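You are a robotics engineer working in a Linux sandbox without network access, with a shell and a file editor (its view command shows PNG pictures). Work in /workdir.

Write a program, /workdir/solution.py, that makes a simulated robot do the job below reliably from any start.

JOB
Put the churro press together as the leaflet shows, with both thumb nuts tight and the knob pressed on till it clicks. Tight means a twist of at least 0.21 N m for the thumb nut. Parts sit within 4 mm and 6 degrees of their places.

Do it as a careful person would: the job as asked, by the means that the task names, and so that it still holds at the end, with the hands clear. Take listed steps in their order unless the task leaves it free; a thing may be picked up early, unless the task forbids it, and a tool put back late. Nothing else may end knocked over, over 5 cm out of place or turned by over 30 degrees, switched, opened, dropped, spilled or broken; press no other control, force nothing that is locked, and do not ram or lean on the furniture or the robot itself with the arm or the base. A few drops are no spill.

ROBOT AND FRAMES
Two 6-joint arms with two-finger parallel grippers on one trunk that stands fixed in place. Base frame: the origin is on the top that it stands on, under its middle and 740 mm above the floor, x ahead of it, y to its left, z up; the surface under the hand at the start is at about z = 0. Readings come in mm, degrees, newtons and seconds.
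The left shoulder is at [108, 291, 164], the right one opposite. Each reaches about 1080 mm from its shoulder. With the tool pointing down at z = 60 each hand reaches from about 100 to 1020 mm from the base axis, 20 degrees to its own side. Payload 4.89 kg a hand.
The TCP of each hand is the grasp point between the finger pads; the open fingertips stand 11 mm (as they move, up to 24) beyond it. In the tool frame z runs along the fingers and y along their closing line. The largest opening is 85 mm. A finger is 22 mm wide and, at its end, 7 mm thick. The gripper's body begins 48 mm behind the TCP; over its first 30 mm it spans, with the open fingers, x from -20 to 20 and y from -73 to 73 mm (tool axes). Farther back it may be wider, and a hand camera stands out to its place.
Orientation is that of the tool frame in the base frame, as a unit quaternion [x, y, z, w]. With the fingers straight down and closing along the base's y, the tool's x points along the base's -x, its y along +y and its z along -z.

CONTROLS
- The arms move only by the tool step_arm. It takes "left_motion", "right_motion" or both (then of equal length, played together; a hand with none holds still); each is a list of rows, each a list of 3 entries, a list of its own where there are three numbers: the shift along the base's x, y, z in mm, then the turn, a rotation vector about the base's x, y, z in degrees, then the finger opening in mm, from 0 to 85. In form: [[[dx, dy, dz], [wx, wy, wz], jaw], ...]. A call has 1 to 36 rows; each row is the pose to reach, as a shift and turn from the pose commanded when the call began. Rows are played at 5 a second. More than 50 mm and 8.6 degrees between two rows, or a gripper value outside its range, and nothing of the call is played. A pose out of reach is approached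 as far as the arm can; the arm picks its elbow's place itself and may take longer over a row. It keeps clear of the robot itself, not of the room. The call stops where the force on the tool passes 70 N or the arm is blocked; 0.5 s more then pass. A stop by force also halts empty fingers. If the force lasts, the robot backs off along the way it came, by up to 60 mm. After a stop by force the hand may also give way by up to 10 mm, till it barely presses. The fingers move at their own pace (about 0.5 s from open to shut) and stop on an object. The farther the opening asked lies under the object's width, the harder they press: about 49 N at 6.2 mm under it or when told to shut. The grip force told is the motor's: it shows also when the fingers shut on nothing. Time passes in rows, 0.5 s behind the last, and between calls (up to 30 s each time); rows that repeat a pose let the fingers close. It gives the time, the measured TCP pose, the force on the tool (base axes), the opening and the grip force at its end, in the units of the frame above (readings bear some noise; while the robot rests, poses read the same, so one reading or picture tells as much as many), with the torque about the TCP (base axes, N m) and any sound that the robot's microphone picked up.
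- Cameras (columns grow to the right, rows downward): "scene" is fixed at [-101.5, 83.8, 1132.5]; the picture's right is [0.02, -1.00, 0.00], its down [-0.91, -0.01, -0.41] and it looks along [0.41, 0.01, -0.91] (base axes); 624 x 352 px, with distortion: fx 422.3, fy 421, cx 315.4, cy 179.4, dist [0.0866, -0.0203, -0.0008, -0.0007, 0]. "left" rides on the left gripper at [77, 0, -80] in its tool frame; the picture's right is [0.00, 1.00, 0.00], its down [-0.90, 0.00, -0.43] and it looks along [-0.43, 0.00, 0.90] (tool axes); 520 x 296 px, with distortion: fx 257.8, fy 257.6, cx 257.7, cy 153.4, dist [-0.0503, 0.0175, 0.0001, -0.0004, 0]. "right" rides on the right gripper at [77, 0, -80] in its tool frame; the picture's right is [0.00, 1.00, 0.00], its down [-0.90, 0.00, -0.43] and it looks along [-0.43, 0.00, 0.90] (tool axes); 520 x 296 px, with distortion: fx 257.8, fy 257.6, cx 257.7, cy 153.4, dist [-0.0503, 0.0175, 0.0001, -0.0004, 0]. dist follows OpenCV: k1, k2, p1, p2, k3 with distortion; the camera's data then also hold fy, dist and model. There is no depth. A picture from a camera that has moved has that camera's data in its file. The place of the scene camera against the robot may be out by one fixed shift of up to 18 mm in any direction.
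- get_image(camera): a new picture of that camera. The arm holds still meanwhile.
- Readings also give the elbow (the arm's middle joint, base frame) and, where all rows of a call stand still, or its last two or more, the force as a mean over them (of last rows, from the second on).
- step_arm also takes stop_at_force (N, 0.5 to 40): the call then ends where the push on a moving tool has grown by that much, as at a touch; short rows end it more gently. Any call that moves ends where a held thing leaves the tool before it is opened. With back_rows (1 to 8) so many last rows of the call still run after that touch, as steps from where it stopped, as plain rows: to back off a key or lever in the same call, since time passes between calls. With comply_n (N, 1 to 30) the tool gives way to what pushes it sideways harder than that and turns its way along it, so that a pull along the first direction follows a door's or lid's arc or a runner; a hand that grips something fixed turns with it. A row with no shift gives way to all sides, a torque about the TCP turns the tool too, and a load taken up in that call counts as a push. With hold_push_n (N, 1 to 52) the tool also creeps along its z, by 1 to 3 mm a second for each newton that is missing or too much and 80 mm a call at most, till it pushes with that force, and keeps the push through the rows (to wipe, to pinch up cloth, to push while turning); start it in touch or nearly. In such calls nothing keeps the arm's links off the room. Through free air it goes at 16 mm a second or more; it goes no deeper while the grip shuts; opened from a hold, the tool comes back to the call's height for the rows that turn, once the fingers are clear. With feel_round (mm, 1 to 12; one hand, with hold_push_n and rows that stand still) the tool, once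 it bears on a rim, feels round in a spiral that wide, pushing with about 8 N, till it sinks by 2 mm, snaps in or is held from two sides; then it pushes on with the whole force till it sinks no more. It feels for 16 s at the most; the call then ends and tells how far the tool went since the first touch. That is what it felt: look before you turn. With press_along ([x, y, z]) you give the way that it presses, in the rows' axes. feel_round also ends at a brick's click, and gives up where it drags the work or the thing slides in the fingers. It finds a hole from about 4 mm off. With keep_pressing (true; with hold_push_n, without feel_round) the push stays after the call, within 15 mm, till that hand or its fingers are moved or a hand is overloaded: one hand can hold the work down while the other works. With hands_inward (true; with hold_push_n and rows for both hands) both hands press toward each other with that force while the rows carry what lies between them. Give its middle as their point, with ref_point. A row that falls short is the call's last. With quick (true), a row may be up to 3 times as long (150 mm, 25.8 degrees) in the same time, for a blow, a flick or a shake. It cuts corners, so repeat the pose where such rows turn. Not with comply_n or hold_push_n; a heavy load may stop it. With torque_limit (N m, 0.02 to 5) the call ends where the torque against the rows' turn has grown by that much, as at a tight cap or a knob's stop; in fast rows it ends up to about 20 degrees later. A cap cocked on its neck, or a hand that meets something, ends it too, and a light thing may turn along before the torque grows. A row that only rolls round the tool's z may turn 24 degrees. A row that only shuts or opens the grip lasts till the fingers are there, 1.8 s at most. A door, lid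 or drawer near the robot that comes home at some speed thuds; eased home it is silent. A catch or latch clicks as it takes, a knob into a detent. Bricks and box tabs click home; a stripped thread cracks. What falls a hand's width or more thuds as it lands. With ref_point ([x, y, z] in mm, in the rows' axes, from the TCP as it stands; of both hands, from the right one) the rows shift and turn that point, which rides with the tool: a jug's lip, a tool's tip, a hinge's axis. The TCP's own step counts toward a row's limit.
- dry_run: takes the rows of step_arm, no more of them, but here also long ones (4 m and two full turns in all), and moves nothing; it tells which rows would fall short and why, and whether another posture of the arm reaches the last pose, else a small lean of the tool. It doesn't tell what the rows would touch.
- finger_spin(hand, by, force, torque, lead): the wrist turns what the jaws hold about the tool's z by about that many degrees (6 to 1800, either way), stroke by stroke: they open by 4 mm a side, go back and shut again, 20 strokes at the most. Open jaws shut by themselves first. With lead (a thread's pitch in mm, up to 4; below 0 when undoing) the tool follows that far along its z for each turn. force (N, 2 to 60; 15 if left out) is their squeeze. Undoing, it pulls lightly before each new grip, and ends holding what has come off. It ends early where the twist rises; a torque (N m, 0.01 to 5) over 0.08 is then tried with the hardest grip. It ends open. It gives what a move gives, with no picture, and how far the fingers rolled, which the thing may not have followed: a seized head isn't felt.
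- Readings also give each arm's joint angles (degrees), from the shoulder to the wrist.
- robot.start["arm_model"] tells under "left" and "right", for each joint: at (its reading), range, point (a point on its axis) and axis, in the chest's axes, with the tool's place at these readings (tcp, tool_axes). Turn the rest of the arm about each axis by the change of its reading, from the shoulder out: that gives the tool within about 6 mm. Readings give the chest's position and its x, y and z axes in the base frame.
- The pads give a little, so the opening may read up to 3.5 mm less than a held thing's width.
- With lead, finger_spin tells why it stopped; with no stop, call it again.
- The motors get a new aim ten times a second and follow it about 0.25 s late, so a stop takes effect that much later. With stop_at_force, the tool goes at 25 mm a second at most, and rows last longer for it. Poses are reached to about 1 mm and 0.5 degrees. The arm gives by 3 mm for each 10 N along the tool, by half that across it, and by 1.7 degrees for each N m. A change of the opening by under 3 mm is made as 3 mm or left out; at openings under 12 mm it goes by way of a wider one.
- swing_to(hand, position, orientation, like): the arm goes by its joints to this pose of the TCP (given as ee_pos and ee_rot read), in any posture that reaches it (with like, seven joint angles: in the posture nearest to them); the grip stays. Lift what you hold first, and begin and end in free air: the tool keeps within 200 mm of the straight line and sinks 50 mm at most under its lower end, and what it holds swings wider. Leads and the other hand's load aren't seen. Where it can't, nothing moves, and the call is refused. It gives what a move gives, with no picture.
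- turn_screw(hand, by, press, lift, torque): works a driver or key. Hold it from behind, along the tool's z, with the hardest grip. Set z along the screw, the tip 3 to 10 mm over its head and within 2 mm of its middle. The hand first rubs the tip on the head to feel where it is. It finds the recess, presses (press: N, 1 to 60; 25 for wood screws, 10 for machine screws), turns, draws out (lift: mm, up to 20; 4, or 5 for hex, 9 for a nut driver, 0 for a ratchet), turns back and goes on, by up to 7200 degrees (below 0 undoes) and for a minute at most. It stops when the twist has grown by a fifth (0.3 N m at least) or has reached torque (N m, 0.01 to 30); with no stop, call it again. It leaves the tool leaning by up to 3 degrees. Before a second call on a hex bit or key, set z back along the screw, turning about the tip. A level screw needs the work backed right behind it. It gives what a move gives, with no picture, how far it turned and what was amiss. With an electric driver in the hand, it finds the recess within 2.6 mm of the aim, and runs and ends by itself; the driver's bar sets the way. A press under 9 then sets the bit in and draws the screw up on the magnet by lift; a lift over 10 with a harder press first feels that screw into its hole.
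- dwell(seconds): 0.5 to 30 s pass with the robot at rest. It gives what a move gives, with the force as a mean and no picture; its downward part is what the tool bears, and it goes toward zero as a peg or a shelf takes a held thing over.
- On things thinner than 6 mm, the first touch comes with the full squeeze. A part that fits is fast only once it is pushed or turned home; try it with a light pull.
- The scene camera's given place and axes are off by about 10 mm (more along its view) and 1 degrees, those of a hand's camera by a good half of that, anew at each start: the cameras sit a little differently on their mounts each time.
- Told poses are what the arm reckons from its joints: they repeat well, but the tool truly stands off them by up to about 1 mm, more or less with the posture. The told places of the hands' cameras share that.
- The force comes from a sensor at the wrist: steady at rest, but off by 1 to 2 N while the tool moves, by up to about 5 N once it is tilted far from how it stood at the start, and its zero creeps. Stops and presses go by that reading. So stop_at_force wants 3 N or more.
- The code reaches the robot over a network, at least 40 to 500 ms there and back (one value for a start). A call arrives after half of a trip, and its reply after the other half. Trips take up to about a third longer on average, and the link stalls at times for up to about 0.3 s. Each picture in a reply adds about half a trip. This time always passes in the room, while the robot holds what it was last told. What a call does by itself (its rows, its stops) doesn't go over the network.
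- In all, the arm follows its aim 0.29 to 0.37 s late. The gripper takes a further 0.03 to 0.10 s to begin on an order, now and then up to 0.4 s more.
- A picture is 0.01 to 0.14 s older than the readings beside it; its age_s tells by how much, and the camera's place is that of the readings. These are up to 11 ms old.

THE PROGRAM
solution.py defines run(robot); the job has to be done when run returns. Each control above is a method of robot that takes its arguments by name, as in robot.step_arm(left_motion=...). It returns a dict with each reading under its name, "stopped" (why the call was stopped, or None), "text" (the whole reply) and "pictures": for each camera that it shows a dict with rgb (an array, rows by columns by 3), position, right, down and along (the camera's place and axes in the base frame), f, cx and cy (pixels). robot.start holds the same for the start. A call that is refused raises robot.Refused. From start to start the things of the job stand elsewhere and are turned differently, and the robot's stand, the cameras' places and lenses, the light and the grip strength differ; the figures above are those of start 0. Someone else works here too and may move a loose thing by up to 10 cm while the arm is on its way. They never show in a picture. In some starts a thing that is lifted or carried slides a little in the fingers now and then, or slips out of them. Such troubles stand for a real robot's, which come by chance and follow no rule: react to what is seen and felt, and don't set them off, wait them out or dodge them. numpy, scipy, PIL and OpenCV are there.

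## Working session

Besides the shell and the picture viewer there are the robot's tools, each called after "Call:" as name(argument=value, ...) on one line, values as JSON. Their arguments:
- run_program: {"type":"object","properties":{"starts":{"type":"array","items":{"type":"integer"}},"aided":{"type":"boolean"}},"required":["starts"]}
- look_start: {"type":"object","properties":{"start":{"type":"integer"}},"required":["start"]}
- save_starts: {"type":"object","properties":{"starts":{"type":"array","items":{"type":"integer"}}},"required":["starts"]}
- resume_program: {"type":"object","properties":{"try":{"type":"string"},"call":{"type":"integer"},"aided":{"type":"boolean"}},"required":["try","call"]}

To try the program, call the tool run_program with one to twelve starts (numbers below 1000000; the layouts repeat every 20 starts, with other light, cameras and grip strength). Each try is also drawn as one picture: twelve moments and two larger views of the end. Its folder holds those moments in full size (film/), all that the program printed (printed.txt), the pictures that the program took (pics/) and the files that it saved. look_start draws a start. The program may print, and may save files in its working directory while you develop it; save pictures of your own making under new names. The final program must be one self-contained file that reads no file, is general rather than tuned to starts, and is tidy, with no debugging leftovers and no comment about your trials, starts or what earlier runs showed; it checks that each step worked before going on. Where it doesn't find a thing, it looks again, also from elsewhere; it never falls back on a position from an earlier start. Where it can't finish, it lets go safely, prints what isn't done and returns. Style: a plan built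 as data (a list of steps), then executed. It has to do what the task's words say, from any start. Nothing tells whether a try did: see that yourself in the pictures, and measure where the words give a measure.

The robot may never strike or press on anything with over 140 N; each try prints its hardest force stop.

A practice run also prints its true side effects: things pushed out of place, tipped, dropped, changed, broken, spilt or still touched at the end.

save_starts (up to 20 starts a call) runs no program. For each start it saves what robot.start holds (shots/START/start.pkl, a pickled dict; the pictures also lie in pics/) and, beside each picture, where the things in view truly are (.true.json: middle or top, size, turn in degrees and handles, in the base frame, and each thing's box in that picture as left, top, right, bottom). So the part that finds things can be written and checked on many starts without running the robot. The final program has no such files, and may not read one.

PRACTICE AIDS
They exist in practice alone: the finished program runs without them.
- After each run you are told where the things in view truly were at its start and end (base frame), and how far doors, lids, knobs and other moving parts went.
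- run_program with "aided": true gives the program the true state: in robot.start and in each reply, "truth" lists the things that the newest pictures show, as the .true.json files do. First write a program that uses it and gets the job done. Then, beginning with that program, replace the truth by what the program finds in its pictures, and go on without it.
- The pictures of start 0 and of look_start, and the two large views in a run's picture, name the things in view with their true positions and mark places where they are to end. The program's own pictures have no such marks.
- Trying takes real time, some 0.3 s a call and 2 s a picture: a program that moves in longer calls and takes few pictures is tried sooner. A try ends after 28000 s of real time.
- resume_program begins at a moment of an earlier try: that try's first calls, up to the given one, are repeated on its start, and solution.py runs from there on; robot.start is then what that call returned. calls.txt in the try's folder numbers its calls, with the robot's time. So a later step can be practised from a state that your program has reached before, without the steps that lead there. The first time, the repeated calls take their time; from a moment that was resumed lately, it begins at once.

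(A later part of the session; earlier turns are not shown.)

```bash
cd /workdir; ls; ls dev dev/src runs; wc -l dev/src/*.py dev/*.py; cat dev/src/10_shapes.py
```

```text
dev
pics
runs
shots
solution.py
start0
work
dev:
__pycache__
all.py
ba0.py
corr0.pkl
dims.py
dims2.py
dims3.py
dims4.py
ex1.py
ex2.py
ex3.py
ex4.py
ex5.py
lib0.py
lib1.py
load.py
mont.py
rect.py
src
state0.pkl
t1.py

dev/src:
10_shapes.py
20_vision.py
30_arms.py

runs:
002_start16
003_start0
004_start0
005_start0
006_start0
007_start0
  204 dev/src/10_shapes.py
  203 dev/src/20_vision.py
  145 dev/src/30_arms.py
  552 dev/all.py
   35 dev/ba0.py
  102 dev/dims.py
   22 dev/dims2.py
    9 dev/dims3.py
   32 dev/dims4.py
   25 dev/ex1.py
   44 dev/ex2.py
   45 dev/ex3.py
   23 dev/ex4.py
   85 dev/ex5.py
   34 dev/lib0.py
   53 dev/lib1.py
   15 dev/load.py
   16 dev/mont.py
   14 dev/rect.py
    9 dev/t1.py
 1667 total
"""Assembles the table churro press: nozzle, barrel, plunger, yoke, two thumb nuts and the knob.

The hand cameras find everything by fitting the known outlines of the parts to the edges in their
pictures. Lengths are in mm, angles in degrees, and poses are 4 x 4 matrices in the base frame.
"""
from dataclasses import dataclass, field

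import cv2
import numpy as np
from scipy.optimize import least_squares
from scipy.spatial.transform import Rotation

inv = np.linalg.inv
norm = np.linalg.norm


class Setback(Exception):
    """A step went wrong in a way that another attempt may mend."""


class GiveUp(Exception):
    """The job cannot safely go on."""


# ---------------------------------------------------------------- geometry

def pose(at=(0, 0, 0), turn=(0, 0, 0)):
    """The pose with this origin and this rotation vector."""
    result = np.eye(4)
    result[:3, :3] = cv2.Rodrigues(np.radians(np.array(turn, float)))[0]
    result[:3, 3] = at
    return result


def upright(x, y, z=0.0, yaw=0.0):
    return pose((x, y, z), (0, 0, yaw))


def moved(frame, points):
    return np.asarray(points, float) @ frame[:3, :3].T + frame[:3, 3]


def unit(vectors):
    return vectors / np.maximum(norm(vectors, axis=-1, keepdims=True), 1e-9)


def bearing(vector):
    return np.degrees(np.arctan2(vector[1], vector[0]))


def wrapped(angle, period=360):
    return (angle + period / 2) % period - period / 2


def lean_of(frame):
    """The angle between a pose's z axis and the vertical."""
    return np.degrees(np.arccos(np.clip(frame[2, 2], -1, 1)))


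def grid(*axes):
    return np.stack(np.meshgrid(*axes, indexing="ij"), -1).reshape(-1, len(axes))


def spread(reach, step):
    return np.arange(-(reach // step), reach // step + 1) * step


# ---------------------------------------------------------------- shapes

@dataclass
class Shape:
    """The edges by which a thing shows in a picture, and the solids that hide what lies behind it."""
    lines: list = field(default_factory=list)   # straight edges: (from, to)
    rims: list = field(default_factory=list)    # level circles: (x, y, radius, z)
    walls: list = field(default_factory=list)   # cylinders seen by their sides: (x, y, radius, z0, z1)
    dome: np.ndarray = None                     # profile of a convex round body: rows of (radius, z)
    boxes: list = field(default_factory=list)   # (low corner, high corner)
    tubes: list = field(default_factory=list)   # (x, y, outer radius, inner radius, z0, z1)

    def outline(self, eye, step):
        """Points and tangents, about a step apart, of the edges that can be seen from the eye."""
        lines, points, tangents = list(self.lines), [], []
        for x, y, radius, z0, z1 in self.walls:
            towards = np.arctan2(eye[1] - y, eye[0] - x)
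            aside = np.arccos(min(1.0, radius / np.hypot(eye[0] - x, eye[1] - y)))
            for angle in (towards - aside, towards + aside):
                foot = (x + radius * np.cos(angle), y + radius * np.sin(angle))
                lines.append(((*foot, z0), (*foot, z1)))
        for start, end in lines:
            run = np.subtract(end, start)
            count = int(max(3, norm(run) / step / 1.5))
            points.append(start + np.outer((np.arange(count) + 1) / (count + 1), run))
            tangents.append(np.tile(unit(run), (count, 1)))
        for x, y, radius, z in self.rims:
            cos, sin = self.circle(radius, step)
            points.append(np.c_[x + radius * cos, y + radius * sin, z + 0 * cos])
            tangents.append(np.c_[-sin, cos, 0 * cos])
        if self.dome is not None:
            radius = self.dome[:, 0].max()
            sight = eye - (0, 0, self.dome[:, 1].mean())
            across = unit(np.cross(sight, (1e-3, 0, 1)))
            cos, sin = self.circle(radius, step)
            normals = (np.outer(cos, across) + np.outer(sin, np.cross(unit(sight), across))
                       + sight * radius / (sight @ sight))
            farthest = self.dome[(np.c_[norm(normals[:, :2], axis=1), normals[:, 2]] @ self.dome.T).argmax(1)]
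            points.append(np.c_[unit(normals[:, :2]) * farthest[:, :1], farthest[:, 1]])
            tangents.append(unit(np.cross(normals, sight)))
        points, tangents = np.vstack(points), np.vstack(tangents)
        shown = ~self.hides(points, eye)
        return points[shown], tangents[shown]

    @staticmethod
    def circle(radius, step):
        angles = np.linspace(0, 2 * np.pi, int(max(10, 2 * np.pi * radius / step)), endpoint=False)
        return np.cos(angles), np.sin(angles)

    def hides(self, points, eye, margin=-0.3):
        """Which points lie behind the solids, these being grown by the margin."""
        rays = eye - points
        rays = np.where(abs(rays) < 1e-6, 1e-6, rays)
        hidden = np.zeros(len(points), bool)

        def slab(low, high, axes):
            a = (np.subtract(low, margin) - points[:, axes]) / rays[:, axes]
            b = (np.add(high, margin) - points[:, axes]) / rays[:, axes]
            return np.minimum(a, b).max(1).clip(0), np.maximum(a, b).min(1).clip(None, 1)

        def disc(x, y, radius):
            offset = points[:, :2] - (x, y)
            a, b = (rays[:, :2] ** 2).sum(1), (offset * rays[:, :2]).sum(1)
            half = np.sqrt((b * b - a * ((offset ** 2).sum(1) - radius ** 2)).clip(0))
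            return (-b - half) / a, (-b + half) / a

        for low, high in self.boxes:
            enter, leave = slab(low, high, [0, 1, 2])
            hidden |= enter < leave
        for x, y, outer, inner, z0, z1 in self.tubes:
            (enter, leave), (near, far) = slab([z0], [z1], [2]), disc(x, y, outer + margin)
            enter, leave = np.maximum(enter, near), np.minimum(leave, far)
            near, far = disc(x, y, max(0, inner - margin) if inner else 0)
            hidden |= (enter < leave) & ((enter < near) | (leave > far))
        return hidden

    def gaps(self, points):
        """The distance of each point from the solids."""
        beyond = [np.maximum(low - points, points - high) for low, high in self.boxes]
        for x, y, outer, _, z0, z1 in self.tubes:
            beyond.append(np.c_[np.hypot(points[:, 0] - x, points[:, 1] - y) - outer,
                                np.maximum(z0 - points[:, 2], points[:, 2] - z1)])
        return np.min([norm(b.clip(0), axis=1) + b.max(1).clip(None, 0) for b in beyond], axis=0)


def rectangle(half_x, half_y, z):
    corners = [(half_x, half_y, z), (-half_x, half_y, z), (-half_x, -half_y, z), (half_x, -half_y, z)]
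    return list(zip(corners, corners[1:] + corners[:1]))


def knob_profile():
    angles = np.linspace(0, np.pi / 2, 24)
    under = np.c_[16.9 + 2 * np.cos(angles), 17.4 - 2 * np.sin(angles)]
    over = np.c_[18.9 * np.cos(angles) ** 0.8, 25 + 9 * np.sin(angles) ** 0.8]
    return np.vstack([under, over])


POSTS = (-52, 52)                   # along the stand's x
CUP_FLOOR, CUP_RIM, SHOULDER, STUD_TOP = 68, 86, 178, 200

STAND = Shape(
    lines=rectangle(80.1, 58, 3) + rectangle(65.9, 34.8, 68) + rectangle(65.9, 34.8, 58.5),
    rims=[(0, 0, 32, 85.5), (0, 0, 26.1, 85.5), (0, 0, 26.1, 68), (0, 0, 16.6, 68)]
    + [(x, 0, 7.5, 177.8) for x in POSTS],
    walls=[(x, 0, 7.5, 72, 177) for x in POSTS] + [(x, 0, 3.9, 180, 197) for x in POSTS],
    boxes=[((-80, -58, 0), (80, 58, 3)), ((-66, -35, 58.5), (66, 35, 68))],
    tubes=[(0, 0, 32, 26.1, 67, 85.5)] + [(x, 0, 7.5, 0, 0, 177.8) for x in POSTS]
    + [(x, 0, 4, 0, 177, 200) for x in POSTS])
NOZZLE = Shape(rims=[(0, 0, 25, 23), (0, 0, 25, 15)], tubes=[(0, 0, 25, 0, 15, 23), (0, 0, 12, 0, 0, 16)])
BARREL = Shape(rims=[(0, 0, 25.3, 97.5), (0, 0, 22.2, 97.5), (0, 0, 25.3, 0)], walls=[(0, 0, 25.3, 0, 97)],
               tubes=[(0, 0, 25.3, 22.2, 0, 97.5)])
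PLUNGER = Shape(rims=[(0, 0, 21.3, 17), (0, 0, 21.3, 0.5), (0, 0, 4.8, 162.5)], walls=[(0, 0, 4.8, 17, 162)],
                tubes=[(0, 0, 21.3, 0, 0.5, 17), (0, 0, 4.8, 0, 16, 162.5)])
YOKE = Shape(lines=rectangle(67.7, 15.9, 12) + rectangle(67.7, 15.9, 0),
             rims=[(0, 0, 5.8, 12)] + [(x, 0, 4.6, 12) for x in POSTS], boxes=[((-67.7, -15.9, 0), (67.7, 15.9, 12))])
NUT = Shape(rims=[(0, 0, 14.85, 14.2), (0, 0, 14.85, 3.5), (0, 0, 4.1, 14.2)], tubes=[(0, 0, 14.85, 0, 3.5, 14.2)])
KNOB = Shape(rims=[(0, 0, 10.8, 0)], walls=[(0, 0, 10.8, 0, 15)], dome=knob_profile(),
             tubes=[(0, 0, 10.8, 0, 0, 17), (0, 0, 17, 0, 17, 27)])
RING = Shape(rims=[(0, 0, 36, 20), (0, 0, 17, 20), (0, 0, 36, 0)], tubes=[(0, 0, 36, 17, 0, 20)])


def fingertip(jaw):
    """How far the fingertips stand beyond the TCP at this opening."""
    return np.sqrt(57.15 ** 2 - (jaw / 2 - 5.2) ** 2) - 32.4


def fingers(jaw):
    """The gripper's fingers in the tool frame."""
    tip, shape = fingertip(jaw), Shape()
    for side in (-1, 1):
        inner, outer, end = side * (jaw / 2 + 0.15), side * (jaw / 2 + 6.8), tip - 1.9
        shape.lines += [((11, inner, end), (11, outer, end)), ((11, outer, end - 3), (11, outer, end - 30)),
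                        ((-11, inner, end - 3), (-11, inner, end - 22))]
        for half_x, near, far, z1 in ((11, 0.2, 6.8, end), (8, 6, 14, tip - 11), (18, -12, 34, tip - 39)):
            low, high = sorted((side * (jaw / 2 + near), side * (jaw / 2 + far)))
            shape.boxes.append(((-half_x, low, -60), (half_x, high, z1)))
    return shape
```

```bash
cd /workdir; cat dev/src/20_vision.py
```

```text
# ---------------------------------------------------------------- pictures and edge fitting

def camera_mount(depth):
    return pose((77, 0, depth), (0, -25.47, 0)) @ pose(turn=(0, 0, 90))


MOUNTS = {"left": camera_mount(-79.6), "right": camera_mount(-78.2)}


class View:
    """A picture of a hand camera, with what is known of the moment when it was taken."""

    def __init__(self, picture, hand, jaw, mount_errors):
        self.hand, self.mount_errors = hand, mount_errors
        self.image = cv2.GaussianBlur(picture["rgb"].astype(np.float32) / 255, (0, 0), 0.6)
        self.size = np.array(self.image.shape[1::-1])
        self.focal = np.array([picture["f"], picture.get("fy", picture["f"])])
        self.centre = np.array([picture["cx"], picture["cy"]])
        self.radial = picture.get("dist", (0, 0))[:2]
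        self.told = pose(picture["position"])
        self.told[:3, :3] = np.array([picture["right"], picture["down"], picture["along"]]).T
        self.tool = self.told @ inv(MOUNTS[hand])
        self.jaw = jaw
        self.hand_shape = fingers(jaw)
        self.slopes = [cv2.Sobel(self.image, cv2.CV_32F, *order, scale=1 / 8) for order in ((1, 0), (0, 1))]
        self.fields = {}

    def camera(self, error=None):
        """The camera's true pose, given the error of its mount as a shift and a turn."""
        error = self.mount_errors[self.hand] if error is None else error
        return self.told @ pose(error[:3], error[3:6])

    def distortion(self, flat):
        square = np.minimum((flat ** 2).sum(-1, keepdims=True), 3)
        return 1 + square * (self.radial[0] + square * self.radial[1])

    def pixels(self, points):
        """Projects points given in the camera's frame."""
        flat = points[..., :2] / np.maximum(points[..., 2:], 1)
        return flat * self.distortion(flat) * self.focal + self.centre

    def on_level(self, pixels, z):
        """Where the rays through these pixels meet the level plane at this height."""
        flat = seen = (pixels - self.centre) / self.focal
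        for _ in range(4):
            flat = seen / self.distortion(flat)
        camera = self.camera()
        rays = np.c_[flat, np.ones(len(flat))] @ camera[:3, :3].T
        return camera[:2, 3] + rays[:, :2] * (z - camera[2, 3]) / np.minimum(rays[:, 2:], -1e-3)

    def within(self, pixels):
        return ((pixels > 3) & (pixels < self.size - 4)).all(-1)

    def unhidden(self, points, blockers, margin=1.0):
        """Which points of the base frame are in the picture, and behind none of the (shape, pose) pairs."""
        camera = self.camera()
        shown = self.within(self.pixels(moved(inv(camera), points)))
        for shape, frame in blockers:
            back = inv(frame)
            shown &= ~shape.hides(moved(back, points), moved(back, camera[:3, 3]), margin)
        return shown

    def outline(self, shape, frame, blockers=(), spacing=3.0):
        """The visible edge points and tangents of a shape at a pose, in the shape's frame."""
        eye = moved(inv(frame), self.camera()[:3, 3])
        points, tangents = shape.outline(eye, spacing * norm(eye - (0, 0, 30)) / self.focal[0])
        if shape is not self.hand_shape:
            blockers = [*blockers, (self.hand_shape, self.tool)]
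        shown = self.unhidden(moved(frame, points), blockers)
        return points[shown], tangents[shown]

    def trace(self, points, tangents):
        """The pixels and pixel normals of edge points given in the camera's frame."""
        pixels = self.pixels(points)
        return pixels, unit(self.pixels(points + 0.3 * tangents) - pixels)[..., ::-1] * (1, -1)

    @staticmethod
    def sample(image, pixels):
        return cv2.remap(image, pixels.astype(np.float32), None, cv2.INTER_LINEAR)

    def edge_field(self, blur):
        """Per pixel, the edge's direction as (cos, sin) of its double angle, scaled by its clarity."""
        if blur not in self.fields:
            dx, dy = self.slopes
            tensor = np.dstack([(dx * dx - dy * dy).sum(2), 2 * (dx * dy).sum(2), (dx * dx + dy * dy).sum(2)])
            tensor = cv2.GaussianBlur(tensor, (0, 0), blur)
            floor = 3 * np.median(tensor[..., 2]) + (0.04 * cv2.blur(self.image.mean(2), (9, 9))) ** 2
            self.fields[blur] = tensor[..., :2] / (tensor[..., 2] + floor)[..., None]
        return self.fields[blur]

    def support(self, points, tangents, blur=0.7):
        """How clearly, up to 1, an edge runs through each point; these are in the camera's frame."""
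        pixels, normals = self.trace(points, tangents)
        columns, rows = np.moveaxis(np.rint(pixels).clip(0, self.size - 1).astype(int), -1, 0)
        found = self.edge_field(blur)[rows, columns]
        nx, ny = normals[..., 0], normals[..., 1]
        return (found[..., 0] * (nx * nx - ny * ny) + found[..., 1] * 2 * nx * ny) * self.within(pixels)

    def nearest_edges(self, pixels, normals, reach):
        """The offset along each normal of the likeliest edge within reach, and its weight up to 1."""
        steps = spread(reach + 1.5, 0.25)
        across = pixels[:, None] + normals[:, None] * steps[:, None]
        along = (normals[:, ::-1] * (1, -1))[:, None]
        profile = sum(self.sample(self.image, across + k * along) for k in (-1, 0, 1)) / 3
        slope = norm(profile[:, 4:] - profile[:, :-4], axis=2)
        before, here, after, steps = slope[:, :-4], slope[:, 2:-2], slope[:, 4:], steps[4:-4]
        peaks = (here >= slope[:, 1:-3]) & (here > slope[:, 3:-1])
        merit = peaks * here * np.exp(-0.5 * (steps / reach) ** 2)
        best = np.arange(len(pixels)), merit.argmax(1)
        shift = 0.25 * (before - after)[best] / np.minimum((before - 2 * here + after)[best], -1e-6)
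        level = 0.12 * profile.mean((1, 2)) + 0.02
        return steps[best[1]] + shift.clip(-0.25, 0.25), (merit[best] > 0) * (here[best] / level).clip(0, 1) ** 1.5


@dataclass
class Target:
    """A shape to be matched in a view; its pose, and perhaps the mount's error, follow from the unknowns."""
    view: View
    shape: Shape
    place: callable
    blockers: list = field(default_factory=list)
    mount_error: callable = lambda unknowns: None

    def to_camera(self, unknowns):
        return inv(self.view.camera(self.mount_error(unknowns))) @ self.place(unknowns)

    def outline(self, unknowns, spacing=3.0):
        return self.view.outline(self.shape, self.place(unknowns), self.blockers, spacing)


def best_guess(targets, guesses, blur, spacing=5.0):
    """The guess whose outlines lie best on edges; the outlines are those of the middle guess."""
    score = np.zeros(len(guesses))
    for target in targets:
        points, tangents = target.outline(guesses[len(guesses) // 2], spacing)
        for first in range(0, len(guesses) if len(points) else 0, 2000):
            frames = np.array([target.to_camera(guess) for guess in guesses[first:first + 2000]])
            turns = frames[:, :3, :3].transpose(0, 2, 1)
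            score[first:first + 2000] += target.view.support(
                points @ turns + frames[:, None, :3, 3], tangents @ turns, blur).sum(1)
    return guesses[score.argmax()]


def fit_edges(targets, start, doubt, reaches=(3, 2, 1.5), expected=None):
    """Refines the unknowns till the outlines lie on the edges; doubt is how far each may be from the expected."""
    unknowns = np.array(start, float)
    expected = unknowns if expected is None else expected
    for reach in reaches:
        matches = []
        for target in targets:
            points, tangents = target.outline(unknowns)
            if len(points):
                frame = target.to_camera(unknowns)
                pixels, normals = target.view.trace(moved(frame, points), tangents @ frame[:3, :3].T)
                offsets, weights = target.view.nearest_edges(pixels, normals, reach)
                matches.append((target, points, pixels + normals * offsets[:, None], normals, weights))

        def misfit(values):
            gaps = [(((target.view.pixels(moved(target.to_camera(values), points)) - edges) * normals).sum(1), weights)
                    for target, points, edges, normals, weights in matches]
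            softened = [weights * np.sign(gap) * np.sqrt(np.log1p((gap / (0.2 * reach)) ** 2)) for gap, weights in gaps]
            return np.concatenate([*softened, 2 * (values - expected) / doubt])

        unknowns = least_squares(misfit, unknowns, max_nfev=10, xtol=1e-5).x
    return unknowns


def clarity(targets, unknowns):
    """The mean edge support of the outlines, up to 1, and the number of points behind it."""
    found = []
    for target in targets:
        points, tangents = target.outline(unknowns)
        frame = target.to_camera(unknowns)
        found.extend(target.view.support(moved(frame, points), tangents @ frame[:3, :3].T))
    return (np.mean(found) if found else 0.0), len(found)


def calibrate(views, stand):
    """Fits a hand camera's mount error and the stand's pose to views of the stand and of the fingers."""
    errors, hand = views[0].mount_errors, views[0].hand
    on_fingers = [Target(view, view.hand_shape, lambda u, view=view: view.tool, mount_error=lambda u: u[:6])
                  for view in views]
    on_stand = [Target(view, STAND, lambda u: upright(*u[6:]), mount_error=lambda u: u[:6]) for view in views]
    unknowns = np.r_[errors[hand], stand[:2, 3], 0, bearing(stand[:, 0])]
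    shifts = grid(*[[0]] * 6, spread(12, 2), spread(12, 2), [0], spread(4, 2))
    unknowns = best_guess(on_stand, unknowns + shifts, 1.5, spacing=9)
    doubt = np.array([15, 15, 20, 1.5, 1.5, 1.5, 50, 50, 0.5, 20])
    for reaches in ((4, 3, 2), (1.5, 1.5)):
        unknowns = fit_edges(on_fingers + on_stand, unknowns, doubt, reaches, np.r_[np.zeros(6), unknowns[6:8], 0, unknowns[9]])
        errors[hand] = unknowns[:6]
    return upright(*unknowns[6:]), min(clarity(on_stand, unknowns)[0], clarity(on_fingers, unknowns)[0])


def calibrate_roughly(views):
    """Finds the shift of a hand camera on its mount from where the fingers show."""
    errors, hand = views[0].mount_errors, views[0].hand
    targets = [Target(view, view.hand_shape, lambda u, view=view: view.tool, mount_error=lambda u: np.r_[u, 0, 0, 0])
               for view in views]
    shift = best_guess(targets, grid(spread(18, 1.5), spread(18, 1.5), spread(27, 3)), 2.0, spacing=3)
    errors[hand] = np.r_[shift, 0, 0, 0]
    errors[hand] = np.r_[fit_edges(targets, shift, 10.0, (4, 3, 2)), 0, 0, 0]
```

```bash
cd /workdir; cat dev/src/30_arms.py; cat dev/load.py; cat dev/mont.py; cat dev/ex5.py
```

```text
# ---------------------------------------------------------------- arms

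FLIP = pose(turn=(0, 180, 0))       # from a hand's frame (z up, camera behind its x) to its tool frame
UPPER_ARM, FOREARM, WRIST_OFFSET, WRIST_LINK, TOOL_LENGTH = 425, 392, 134, 100, 242
MAST = Shape(tubes=[(0, 0, 50, 0, 0, 140), (-55, 0, 35, 0, 0, 1200)])


def hand_pose(spot):
    """A spot is (x, y, z, yaw, pitch, roll) of the TCP; with no pitch and roll the fingers point down."""
    return upright(*spot[:4]) @ pose(turn=(0, -spot[4], 0)) @ pose(turn=(spot[5], 0, 0))


def spot_of(frame, near_yaw):
    yaw, dip, roll = Rotation.from_matrix(frame[:3, :3]).as_euler("ZYX", degrees=True)
    return np.r_[frame[:3, 3], near_yaw + wrapped(yaw - near_yaw), -dip, roll]


def level(x, y, z, yaw, pitch=0.0):
    return np.array([x, y, z, yaw, pitch, 0.0])


def shifted(spot, z=0.0, yaw=0.0):
    return spot + (0, 0, z, yaw, 0, 0)


def gripper_balls(jaw):
    """Balls (x, y, z, radius) in the hand's frame that cover the gripper and its camera."""
    tip, half = -fingertip(jaw), jaw / 2
    balls = [(0, 0, 122, 39), (-83, 0, 92, 21), (-55, 0, 108, 11), (42, 0, 94, 17), (42, 0, 112, 17)]
    for side in (-1, 1):
        balls += [(x, side * (half + 3.5), tip + z, 4.5) for x in (-7, 0, 7) for z in (4, 12, 22, 32)]
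        balls += [(x, side * (half + 9), tip + z, 6) for x in (-4, 4) for z in (18, 30)]
        balls += [(x, side * y, z, 11) for x in (-6, 6) for y, z in
                  ((half + 6, tip + 48), (half + 18, tip + 48), (half / 2 + 36, tip + 70), (55, tip + 93))]
        balls += [(0, side * y, z, 20) for y, z in ((12, 68), (22, 84))]
    return np.array(balls, float)


def chain(start, end, radius):
    count = int(norm(end - start) / (0.8 * radius)) + 2
    return np.c_[np.linspace(start, end, count), np.full(count, radius)]


class Arm:
    """One arm: where its links stand at a spot, and the calls that move it."""

    def __init__(self, robot, hand):
        self.robot, self.hand, self.reading = robot, hand, robot.start
        self.side = 1 if hand == "left" else -1
        self.base = np.add(robot.start["chest position"], robot.start["arm_model"][hand]["point"][0])
        self.jaw = min(85.0, self.read("grip_width"))
        self.spot = self.measured(0.0)
        self.spot[3] = self.yaw_within_reach(self.spot, self.spot[3])
        self.sure = False

    def read(self, name):
        return np.array(self.reading[f"{self.hand}_{name}"], float)

    def measured(self, near_yaw=None):
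        frame = pose(self.read("ee_pos"), Rotation.from_quat(self.read("ee_rot")).as_rotvec(degrees=True)) @ FLIP
        return spot_of(frame, self.spot[3] if near_yaw is None else near_yaw)

    def heading(self, point):
        """The direction of the arm's plane with the wrist over this point."""
        reach = np.subtract(point[:2], self.base[:2])
        return bearing(reach) + self.side * np.degrees(np.arcsin(min(1.0, WRIST_OFFSET / norm(reach))))

    def yaw_within_reach(self, point, yaw):
        heading = self.heading(point)
        return heading + wrapped(yaw - heading)

    def links(self, spot):
        """Balls that cover the arm down to the gripper, or None where it can't stand at the spot."""
        frame = hand_pose(spot)
        wrist = moved(frame, (0, 0, TOOL_LENGTH))
        heading = self.heading(wrist)
        ahead, up = upright(0, 0, 0, heading)[:3, 0], np.array([0, 0, 1.0])
        inward = self.side * np.cross(ahead, up)
        knuckle = wrist - WRIST_LINK * self.side * unit(np.cross(frame[:3, 2], inward))
        reach = knuckle - WRIST_OFFSET * inward - self.base
        span = norm(reach)
        if abs(spot[3] - heading) > 168 or reach @ ahead < 40 or not 135 < span < UPPER_ARM + FOREARM - 12:
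            return None
        rise = np.arctan2(reach[2], reach @ ahead) + np.arccos(
            (UPPER_ARM ** 2 + span ** 2 - FOREARM ** 2) / (2 * UPPER_ARM * span))
        elbow = self.base + UPPER_ARM * (np.cos(rise) * ahead + np.sin(rise) * up)
        return np.vstack([
            chain(self.base * (1, 1, 0), self.base, 66), chain(self.base, self.base + 150 * inward, 62),
            chain(self.base + 138 * inward, elbow + 138 * inward, 50), chain(elbow + 150 * inward, elbow + 10 * inward, 62),
            chain(elbow, self.base + reach, 44), chain(self.base + reach, knuckle, 46),
            chain(knuckle, wrist, 46), chain(wrist, moved(frame, (0, 0, 150)), 44)])

    def gripper(self, spot, jaw):
        balls = gripper_balls(jaw)
        return np.c_[moved(hand_pose(spot), balls[:, :3]), balls[:, 3]]

    def path(self, spots, stride, start=None):
        """The spots, a stride apart at most, along straight lines through the given ones."""
        here, path = self.spot if start is None else start, []
        for spot in spots:
            change = spot - here
            count = int(np.ceil(max(1, norm(change[:3]) / stride, norm(change[3:]) / 8)))
            path += [here + change * (k + 1) / count for k in range(count)]
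            here = spot
        return path

    def play(self, path, jaws=None, **options):
        """Runs through the spots, a row each; tells whether the arm was stopped on the way."""
        jaws = [self.jaw] * len(path) if jaws is None else jaws
        for first in range(0, len(path), 36):
            start, back = self.spot, hand_pose(self.spot)[:3, :3].T
            rows = [[(spot[:3] - start[:3]).tolist(),
                     Rotation.from_matrix(hand_pose(spot)[:3, :3] @ back).as_rotvec(degrees=True).tolist(), float(jaw)]
                    for spot, jaw in zip(path[first:first + 36], jaws[first:])]
            self.reading = self.robot.step_arm(**{f"{self.hand}_motion": rows}, **options)
            self.spot, self.jaw = path[first + len(rows) - 1].copy(), rows[-1][2]
            stop = self.reading["stopped"]
            if stop and "row's line" in stop and not (self.spot - start)[[0, 1, 3, 4, 5]].any():
                self.spot[2] = self.measured()[2]
            elif stop or "hold_push_n" in options or norm(self.measured()[:3] - self.spot[:3]) > 5:
                self.spot, self.sure = self.measured((start[3] + self.spot[3]) / 2), False
            if stop:
                return True
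        return False

    def go(self, *spots, stride=45.0, **options):
        return self.play(self.path(spots, stride), **options)

    def feel_down(self, z, force=5.0, stride=5.0):
        """Lowers the TCP to this height; tells whether it touched something first."""
        return self.go(shifted(self.spot, z - self.spot[2]), stride=stride, stop_at_force=force)

    def set_jaw(self, jaw):
        self.play([self.spot] * 2, [jaw] * 2)
        return float(self.read("grip_width"))

    def look(self, mount_errors):
        """Takes a picture; its camera data tell the hand's pose more finely than the readings."""
        picture = self.robot.get_image(camera=self.hand)["pictures"][self.hand]
        view = View(picture, self.hand, float(self.read("grip_width")), mount_errors)
        self.spot = self.spot + (spot_of(view.tool @ FLIP, self.spot[3]) - self.spot) * (0.4 if self.sure else 1)
        self.sure = True
        return view
import glob, pickle, sys, time, numpy as np
np.set_printoptions(precision=2,suppress=True,linewidth=200)
exec(compile(''.join(open(f).read() for f in sorted(glob.glob('/workdir/dev/src/[0-9]*.py'))),'/workdir/dev/all.py','exec'))
open('/workdir/dev/all.py','w').write(''.join(open(f).read() for f in sorted(glob.glob('/workdir/dev/src/[0-9]*.py'))))
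from mont import mont
def overlay(view, items, zoom=3, pad=12, full=False):
    pts=[]
    for shape,frame,*bl in items:
        p,t=view.outline(shape,frame,*bl); pts.append(view.pixels(moved(inv(view.camera())@frame,p)))
    uv=np.vstack(pts) if pts else np.zeros((0,2))
    if full or not len(uv): lo=np.zeros(2,int); hi=view.size
    else: lo=np.maximum(uv.min(0)-pad,0).astype(int); hi=(uv.max(0)+pad).astype(int)
    im=cv2.resize((view.image[lo[1]:hi[1],lo[0]:hi[0],::-1]*255).astype(np.uint8),None,fx=zoom,fy=zoom,interpolation=cv2.INTER_CUBIC)
    for u in (uv-lo+.5)*zoom-.5: cv2.circle(im,tuple(np.round(u).astype(int)),1 if zoom>1.5 else 0,(0,255,0),-1)
    return im
import sys, cv2, numpy as np
def mont(files, out, cols=2, scale=1.0):
    ims=[]
    for f in files:
        im = cv2.imread(f) if isinstance(f,str) else f
        im = cv2.resize(im,None,fx=scale,fy=scale,interpolation=cv2.INTER_CUBIC)
        if isinstance(f,str): cv2.putText(im,f.split('/')[-1],(4,14),0,0.5,(0,255,0),1)
        ims.append(im)
    h=max(i.shape[0] for i in ims); w=max(i.shape[1] for i in ims)
    rows=(len(ims)+cols-1)//cols
    M=np.zeros((rows*h,cols*w,3),np.uint8)
    for k,i in enumerate(ims):
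        M[k//cols*h:k//cols*h+i.shape[0],k%cols*w:k%cols*w+i.shape[1]]=i
    cv2.imwrite(out,M)
if __name__=='__main__':
    mont(sys.argv[3:], '/workdir/work/m.png', int(sys.argv[1]), float(sys.argv[2]))
import sys; sys.path.insert(0, '/workdir/dev')
from load import *
class Spy:
    def __init__(s, r): s.r=r; s.start=r.start; s.Refused=r.Refused; s.shots=[]; s.last=r.start; s.tag=''; s.truth=r.start.get('truth')
    def __getattr__(s, name):
        def call(**kw):
            out=getattr(s.r,name)(**kw)
            if name=='get_image':
                c=kw['camera']; s.truth=out.get('truth')
                s.shots.append(dict(out['pictures'][c],cam=c,tag=s.tag,truth=s.truth,reading={k:v for k,v in s.last.items() if k!='pictures'}))
            elif name!='dry_run':
                s.last=out; h=kw.get('hand') or ('left' if 'left_motion' in kw else 'right')
                ex={k:v for k,v in out.items() if k not in ('stopped','text','t','truth','pictures') and not k.startswith(('left_','right_','chest','left joints','right joints','stopped in'))}
                print(f"  {out['t']} {name} {h[0]}",{k:v for k,v in kw.items() if 'motion' not in k} or '',out[h+'_ee_pos'],'F',out[h+'_contact_force'],'T',out[h+'_wrist_torque'],'w',out[h+'_grip_width'],out[h+'_grip_force'],(out['stopped'] or '')[:100],ex or '')
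            return out
        return call
E={h:np.zeros(6) for h in ('left','right')}
def true(robot,name,near=None):
    T=[t for t in robot.truth if t['name']==name]
    if near is not None: T.sort(key=lambda t:norm(np.array(t['centre'][:2])-near[:2]))
    return T[0]
def calib(arm,stand):
    V=[]
    for dy,pitch in ((-100,0),(-20,-20),(30,10),(110,-10),(0,0)):
        s=level(0,0,0,arm.heading(stand[:3,3])+dy,pitch); cam=hand_pose(s)@FLIP@MOUNTS[arm.hand]
        s[:3]=stand[:3,3]+(0,0,90)-cam[:3,3]-cam[:3,2]*265
        arm.go(s); V.append(arm.look(E))
    calibrate_roughly(V[:3]); st,q=calibrate(V,stand); print('CAL',E[arm.hand],st[:3,3],bearing(st[:,0]),q); return st
def pick(robot,arm,name,shape,top,width,tipz,yaw,near=None):
    robot.tag=name
    c=true(robot,name,near)['centre']; s=level(c[0],c[1],330,arm.yaw_within_reach(c,yaw))
    arm.go(shifted(arm.spot,330-arm.spot[2]),s); arm.set_jaw(min(85,width+24))
    z=tipz+fingertip(width)
    for h in (top+70,top+32):
        for k in range(3):
            arm.go(level(c[0],c[1],h,s[3])); v=arm.look(E); t=true(robot,name,c)
            far=norm(np.subtract(t['centre'][:2],c[:2]))>5; c=t['centre']
            if not far: break
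            print('MOVED',c)
        T=[Target(v,shape,lambda u:upright(u[0],u[1],0,u[2]))]
        u=fit_edges(T,[c[0],c[1],t['yaw']],np.array([5,5,5])); print('FIT',name,u,c,t['yaw'],clarity(T,u)); c=u
    if shape is YOKE: s[3]+=wrapped(u[2]-s[3],180)
    arm.go(level(c[0],c[1],h,s[3])); arm.feel_down(z); arm.set_jaw(max(0,width-8)); arm.look(E)
    arm.go(shifted(arm.spot,30),stride=10); arm.go(shifted(arm.spot,250),stride=30)
    return z
def inhand(v,shape,z,bl=()):
    base=v.tool@FLIP; pl=lambda u:base@pose(u[:3],u[3:])@pose((0,0,-z))
    T=[Target(v,shape,pl,bl)]
    u=best_guess(T,grid(spread(6,1.5),[0],spread(12,1.5),[0],spread(9,3),[0]),1.2)
    u=fit_edges(T,u,np.array([5,.5,10,.7,5,.7]),expected=np.zeros(6)); print('HELD',u,clarity(T,u))
    return pose(u[:3],u[3:])@pose((0,0,-z))
def bring(robot,arm,shape,z,stand,x,hover,yaw,bl=()):
    g=moved(stand,(x,0,0)); yaw=arm.yaw_within_reach(g,yaw)
    arm.go(level(g[0],g[1],max(arm.spot[2],270+z),arm.spot[3]) if False else shifted(arm.spot,max(0,270+z-arm.spot[2])),level(g[0],g[1],270+z,yaw),stride=30)
    arm.feel_down(hover+z); v=arm.look(E); H=inhand(v,shape,z)
    T=[Target(v,STAND,lambda u:stand@upright(*u),[(shape,v.tool@FLIP@H),*bl])]
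    u=fit_edges(T,np.zeros(4),np.array([1,1,.3,.5]),(2,1.5)); print('STAND',u,clarity(T,u))
    st=stand@upright(*u/2)
    g=moved(st,(x,0,hover)); s=spot_of(upright(*g,yaw)@inv(H),yaw); print('AIM',s, s-arm.spot)
    arm.go(s); return s[2]-hover
def run(robot):
  robot=Spy(robot); t0=time.time()
  try:
    L,R=Arm(robot,'left'),Arm(robot,'right')
    stand=upright(260,50,0,90)
    R.go(level(450,-330,400,0)); L.go(level(400,300,400,0)); SL=calib(L,stand)
    z=pick(robot,L,'star nozzle',NOZZLE,23,50,17,-80)
    dz=bring(robot,L,NOZZLE,z,SL,0,80,-55)
    L.feel_down(dz+64,stride=1); print('bottom at',L.spot[2]-dz)
    L.go(shifted(L.spot,.7)); L.set_jaw(60); L.look(E); L.go(shifted(L.spot,150),stop_at_force=10); L.look(E)
    L.go(level(400,400,400,0)); R.go(level(350,-100,400,0)); SR=calib(R,stand)
    z=pick(robot,R,'press barrel',BARREL,100,51,70,0)
    dz=bring(robot,R,BARREL,z,SR,0,94,55)
    R.feel_down(dz+70,stride=1); print('bottom at',R.spot[2]-dz)
    R.set_jaw(65); R.go(shifted(R.spot,100),stop_at_force=10); R.look(E)
    R.go(level(450,-330,400,0))
    z=pick(robot,L,'plunger',PLUNGER,165,10,130,-30)
    dz=bring(robot,L,PLUNGER,z,SL,0,186,-20,[(BARREL,SL@pose((0,0,76)))])
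    if not L.feel_down(dz+165,stride=1): L.feel_down(dz+85); L.feel_down(dz+70,stride=1)
    print('bottom at',L.spot[2]-dz)
    L.set_jaw(40); L.go(shifted(L.spot,60),stop_at_force=10); L.look(E)
    pickle.dump((E,SL,SR),open('/workdir/dev/state0.pkl','wb'))
    print('real',time.time()-t0)
  finally:
    pickle.dump(robot.shots,open('shots.pkl','wb'))
```

```bash
cd /workdir; ls runs/007_start0 runs/007_start0/pics runs/007_start0/film; tail -n 25 runs/007_start0/printed.txt; cat runs/007_start0/calls.txt | tail -5; ls work | head -50
```

```text
runs/007_start0:
calls.txt
film
film.png
pics
printed.txt
shots.pkl
solution.py

runs/007_start0/film:
00_0s.png
01_15s.png
02_27s.png
03_41s.png
04_58s.png
05_74s.png
06_93s.png
07_107s.png
08_125s.png
09_140s.png
10_157s.png
11_174s.png

runs/007_start0/pics:
000_left.json
000_left.png
000_right.json
000_right.png
000_scene.json
000_scene.png
005_left.json
005_left.png
007_left.json
007_left.png
010_left.json
010_left.png
012_left.json
012_left.png
015_left.json
015_left.png
020_left.json
020_left.png
022_left.json
022_left.png
027_left.json
027_left.png
035_left.json
035_left.png
041_left.json
041_left.png
044_left.json
044_left.png
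049_right.json
049_right.png
051_right.json
051_right.png
054_right.json
054_right.png
056_right.json
056_right.png
059_right.json
059_right.png
064_right.json
064_right.png
066_right.json
066_right.png
071_right.json
071_right.png
078_right.json
078_right.png
084_right.json
084_right.png
090_left.json
090_left.png
092_left.json
092_left.png
097_left.json
097_left.png
103_left.json
103_left.png
112_left.json
112_left.png
  132.7 step_arm r  [449.2, -330.0, 399.8] F [0.0, 0.2, -0.1] T [-0.03, 0.0, -0.01] w 65.6 0.1  
  134.8 step_arm l  [303.3, 214.8, 330.2] F [0.0, 0.2, 0.6] T [-0.04, 0.0, -0.01] w 60.0 0.1  
  136.2 step_arm l  [303.5, 214.7, 330.4] F [0.1, 0.6, 0.7] T [-0.09, 0.01, 0.01] w 34.0 0.0  
  137.7 step_arm l  [304.0, 214.7, 235.6] F [-0.4, 0.3, 0.9] T [-0.04, -0.07, 0.01] w 34.0 0.0  
FIT plunger [303.85 214.85 -88.  ] [304.0, 215.0, 83.0] -88.0 (np.float64(0.6964503834319452), 124)
  139.0 step_arm l  [303.7, 214.4, 197.5] F [-0.2, 0.2, 1.2] T [-0.02, -0.04, 0.01] w 34.0 0.1  
FIT plunger [303.77 215.06 -88.  ] [304.0, 215.0, 83.0] -88.0 (np.float64(0.6903068433233529), 139)
  140.4 step_arm l  [303.8, 215.3, 196.7] F [-0.3, 0.0, 1.1] T [-0.01, -0.05, 0.02] w 34.0 0.2  
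  143.0 step_arm l {'stop_at_force': 5.0} [303.7, 215.4, 154.4] F [-0.2, -0.1, 0.9] T [0.02, -0.05, 0.02] w 34.0 0.1  
  144.4 step_arm l  [303.7, 215.4, 154.5] F [-0.3, 0.0, 1.0] T [0.02, -0.08, 0.03] w 10.0 31.8  
  146.2 step_arm l  [303.4, 215.2, 185.2] F [-0.5, 0.2, -0.4] T [-0.02, -0.1, 0.0] w 10.0 31.2  
  148.8 step_arm l  [303.1, 214.9, 434.9] F [-0.4, 0.2, -0.6] T [-0.04, -0.06, -0.01] w 10.0 32.8  
  151.0 step_arm l  [259.1, 49.5, 424.6] F [-0.1, 0.7, -0.1] T [-0.09, -0.02, 0.01] w 10.0 32.5  
  155.3 step_arm l {'stop_at_force': 5.0} [259.8, 50.2, 341.0] F [-0.3, 0.4, 0.6] T [-0.05, -0.05, 0.02] w 10.0 32.7  
HELD [ 0.02  0.18 -0.75 -0.06 -0.05 -0.  ] (np.float64(0.7415489268376426), 129)
STAND [ 0.12  0.13 -0.    0.08] (np.float64(0.5308451960305595), 219)
AIM [259.56  50.24 342.13 -20.    -0.05   0.06] [-0.26 -0.15  1.3  -0.07 -0.09  0.15]
  156.7 step_arm l  [258.8, 50.3, 342.0] F [-0.2, 0.0, 0.0] T [0.0, -0.04, 0.0] w 10.0 32.4  
  161.7 step_arm l {'stop_at_force': 5.0} [258.8, 50.5, 321.5] F [-0.5, 0.6, 0.4] T [0.01, -0.08, 0.01] w 10.0 32.6  
  165.7 step_arm l {'stop_at_force': 5.0} [259.1, 49.9, 241.3] F [-0.3, 0.3, 0.4] T [-0.05, -0.07, 0.02] w 10.0 33.2  
  168.5 step_arm l {'stop_at_force': 5.0} [259.1, 49.8, 234.6] F [-0.3, 0.5, 1.7] T [-0.06, -0.06, 0.01] w 10.0 32.4 stopped in row 10 (left hand): the force on the tool changed by as much as was asked; the commanded  
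bottom at 78.46872539233729
  169.9 step_arm l  [259.1, 49.8, 234.6] F [-0.4, 0.6, 1.0] T [-0.09, -0.08, 0.01] w 40.0 0.0  
  173.1 step_arm l {'stop_at_force': 10} [258.9, 50.1, 294.2] F [-0.1, 0.2, 0.2] T [-0.04, -0.04, -0.01] w 40.0 0.1  
real 145.44695925712585
86 165.7 s step_arm
87 168.5 s step_arm
88 169.9 s step_arm
89 173.1 s step_arm
90 173.3 s get_image
leaf.png
m.png
m0.png
m1.png
m2.png
m3.png
```

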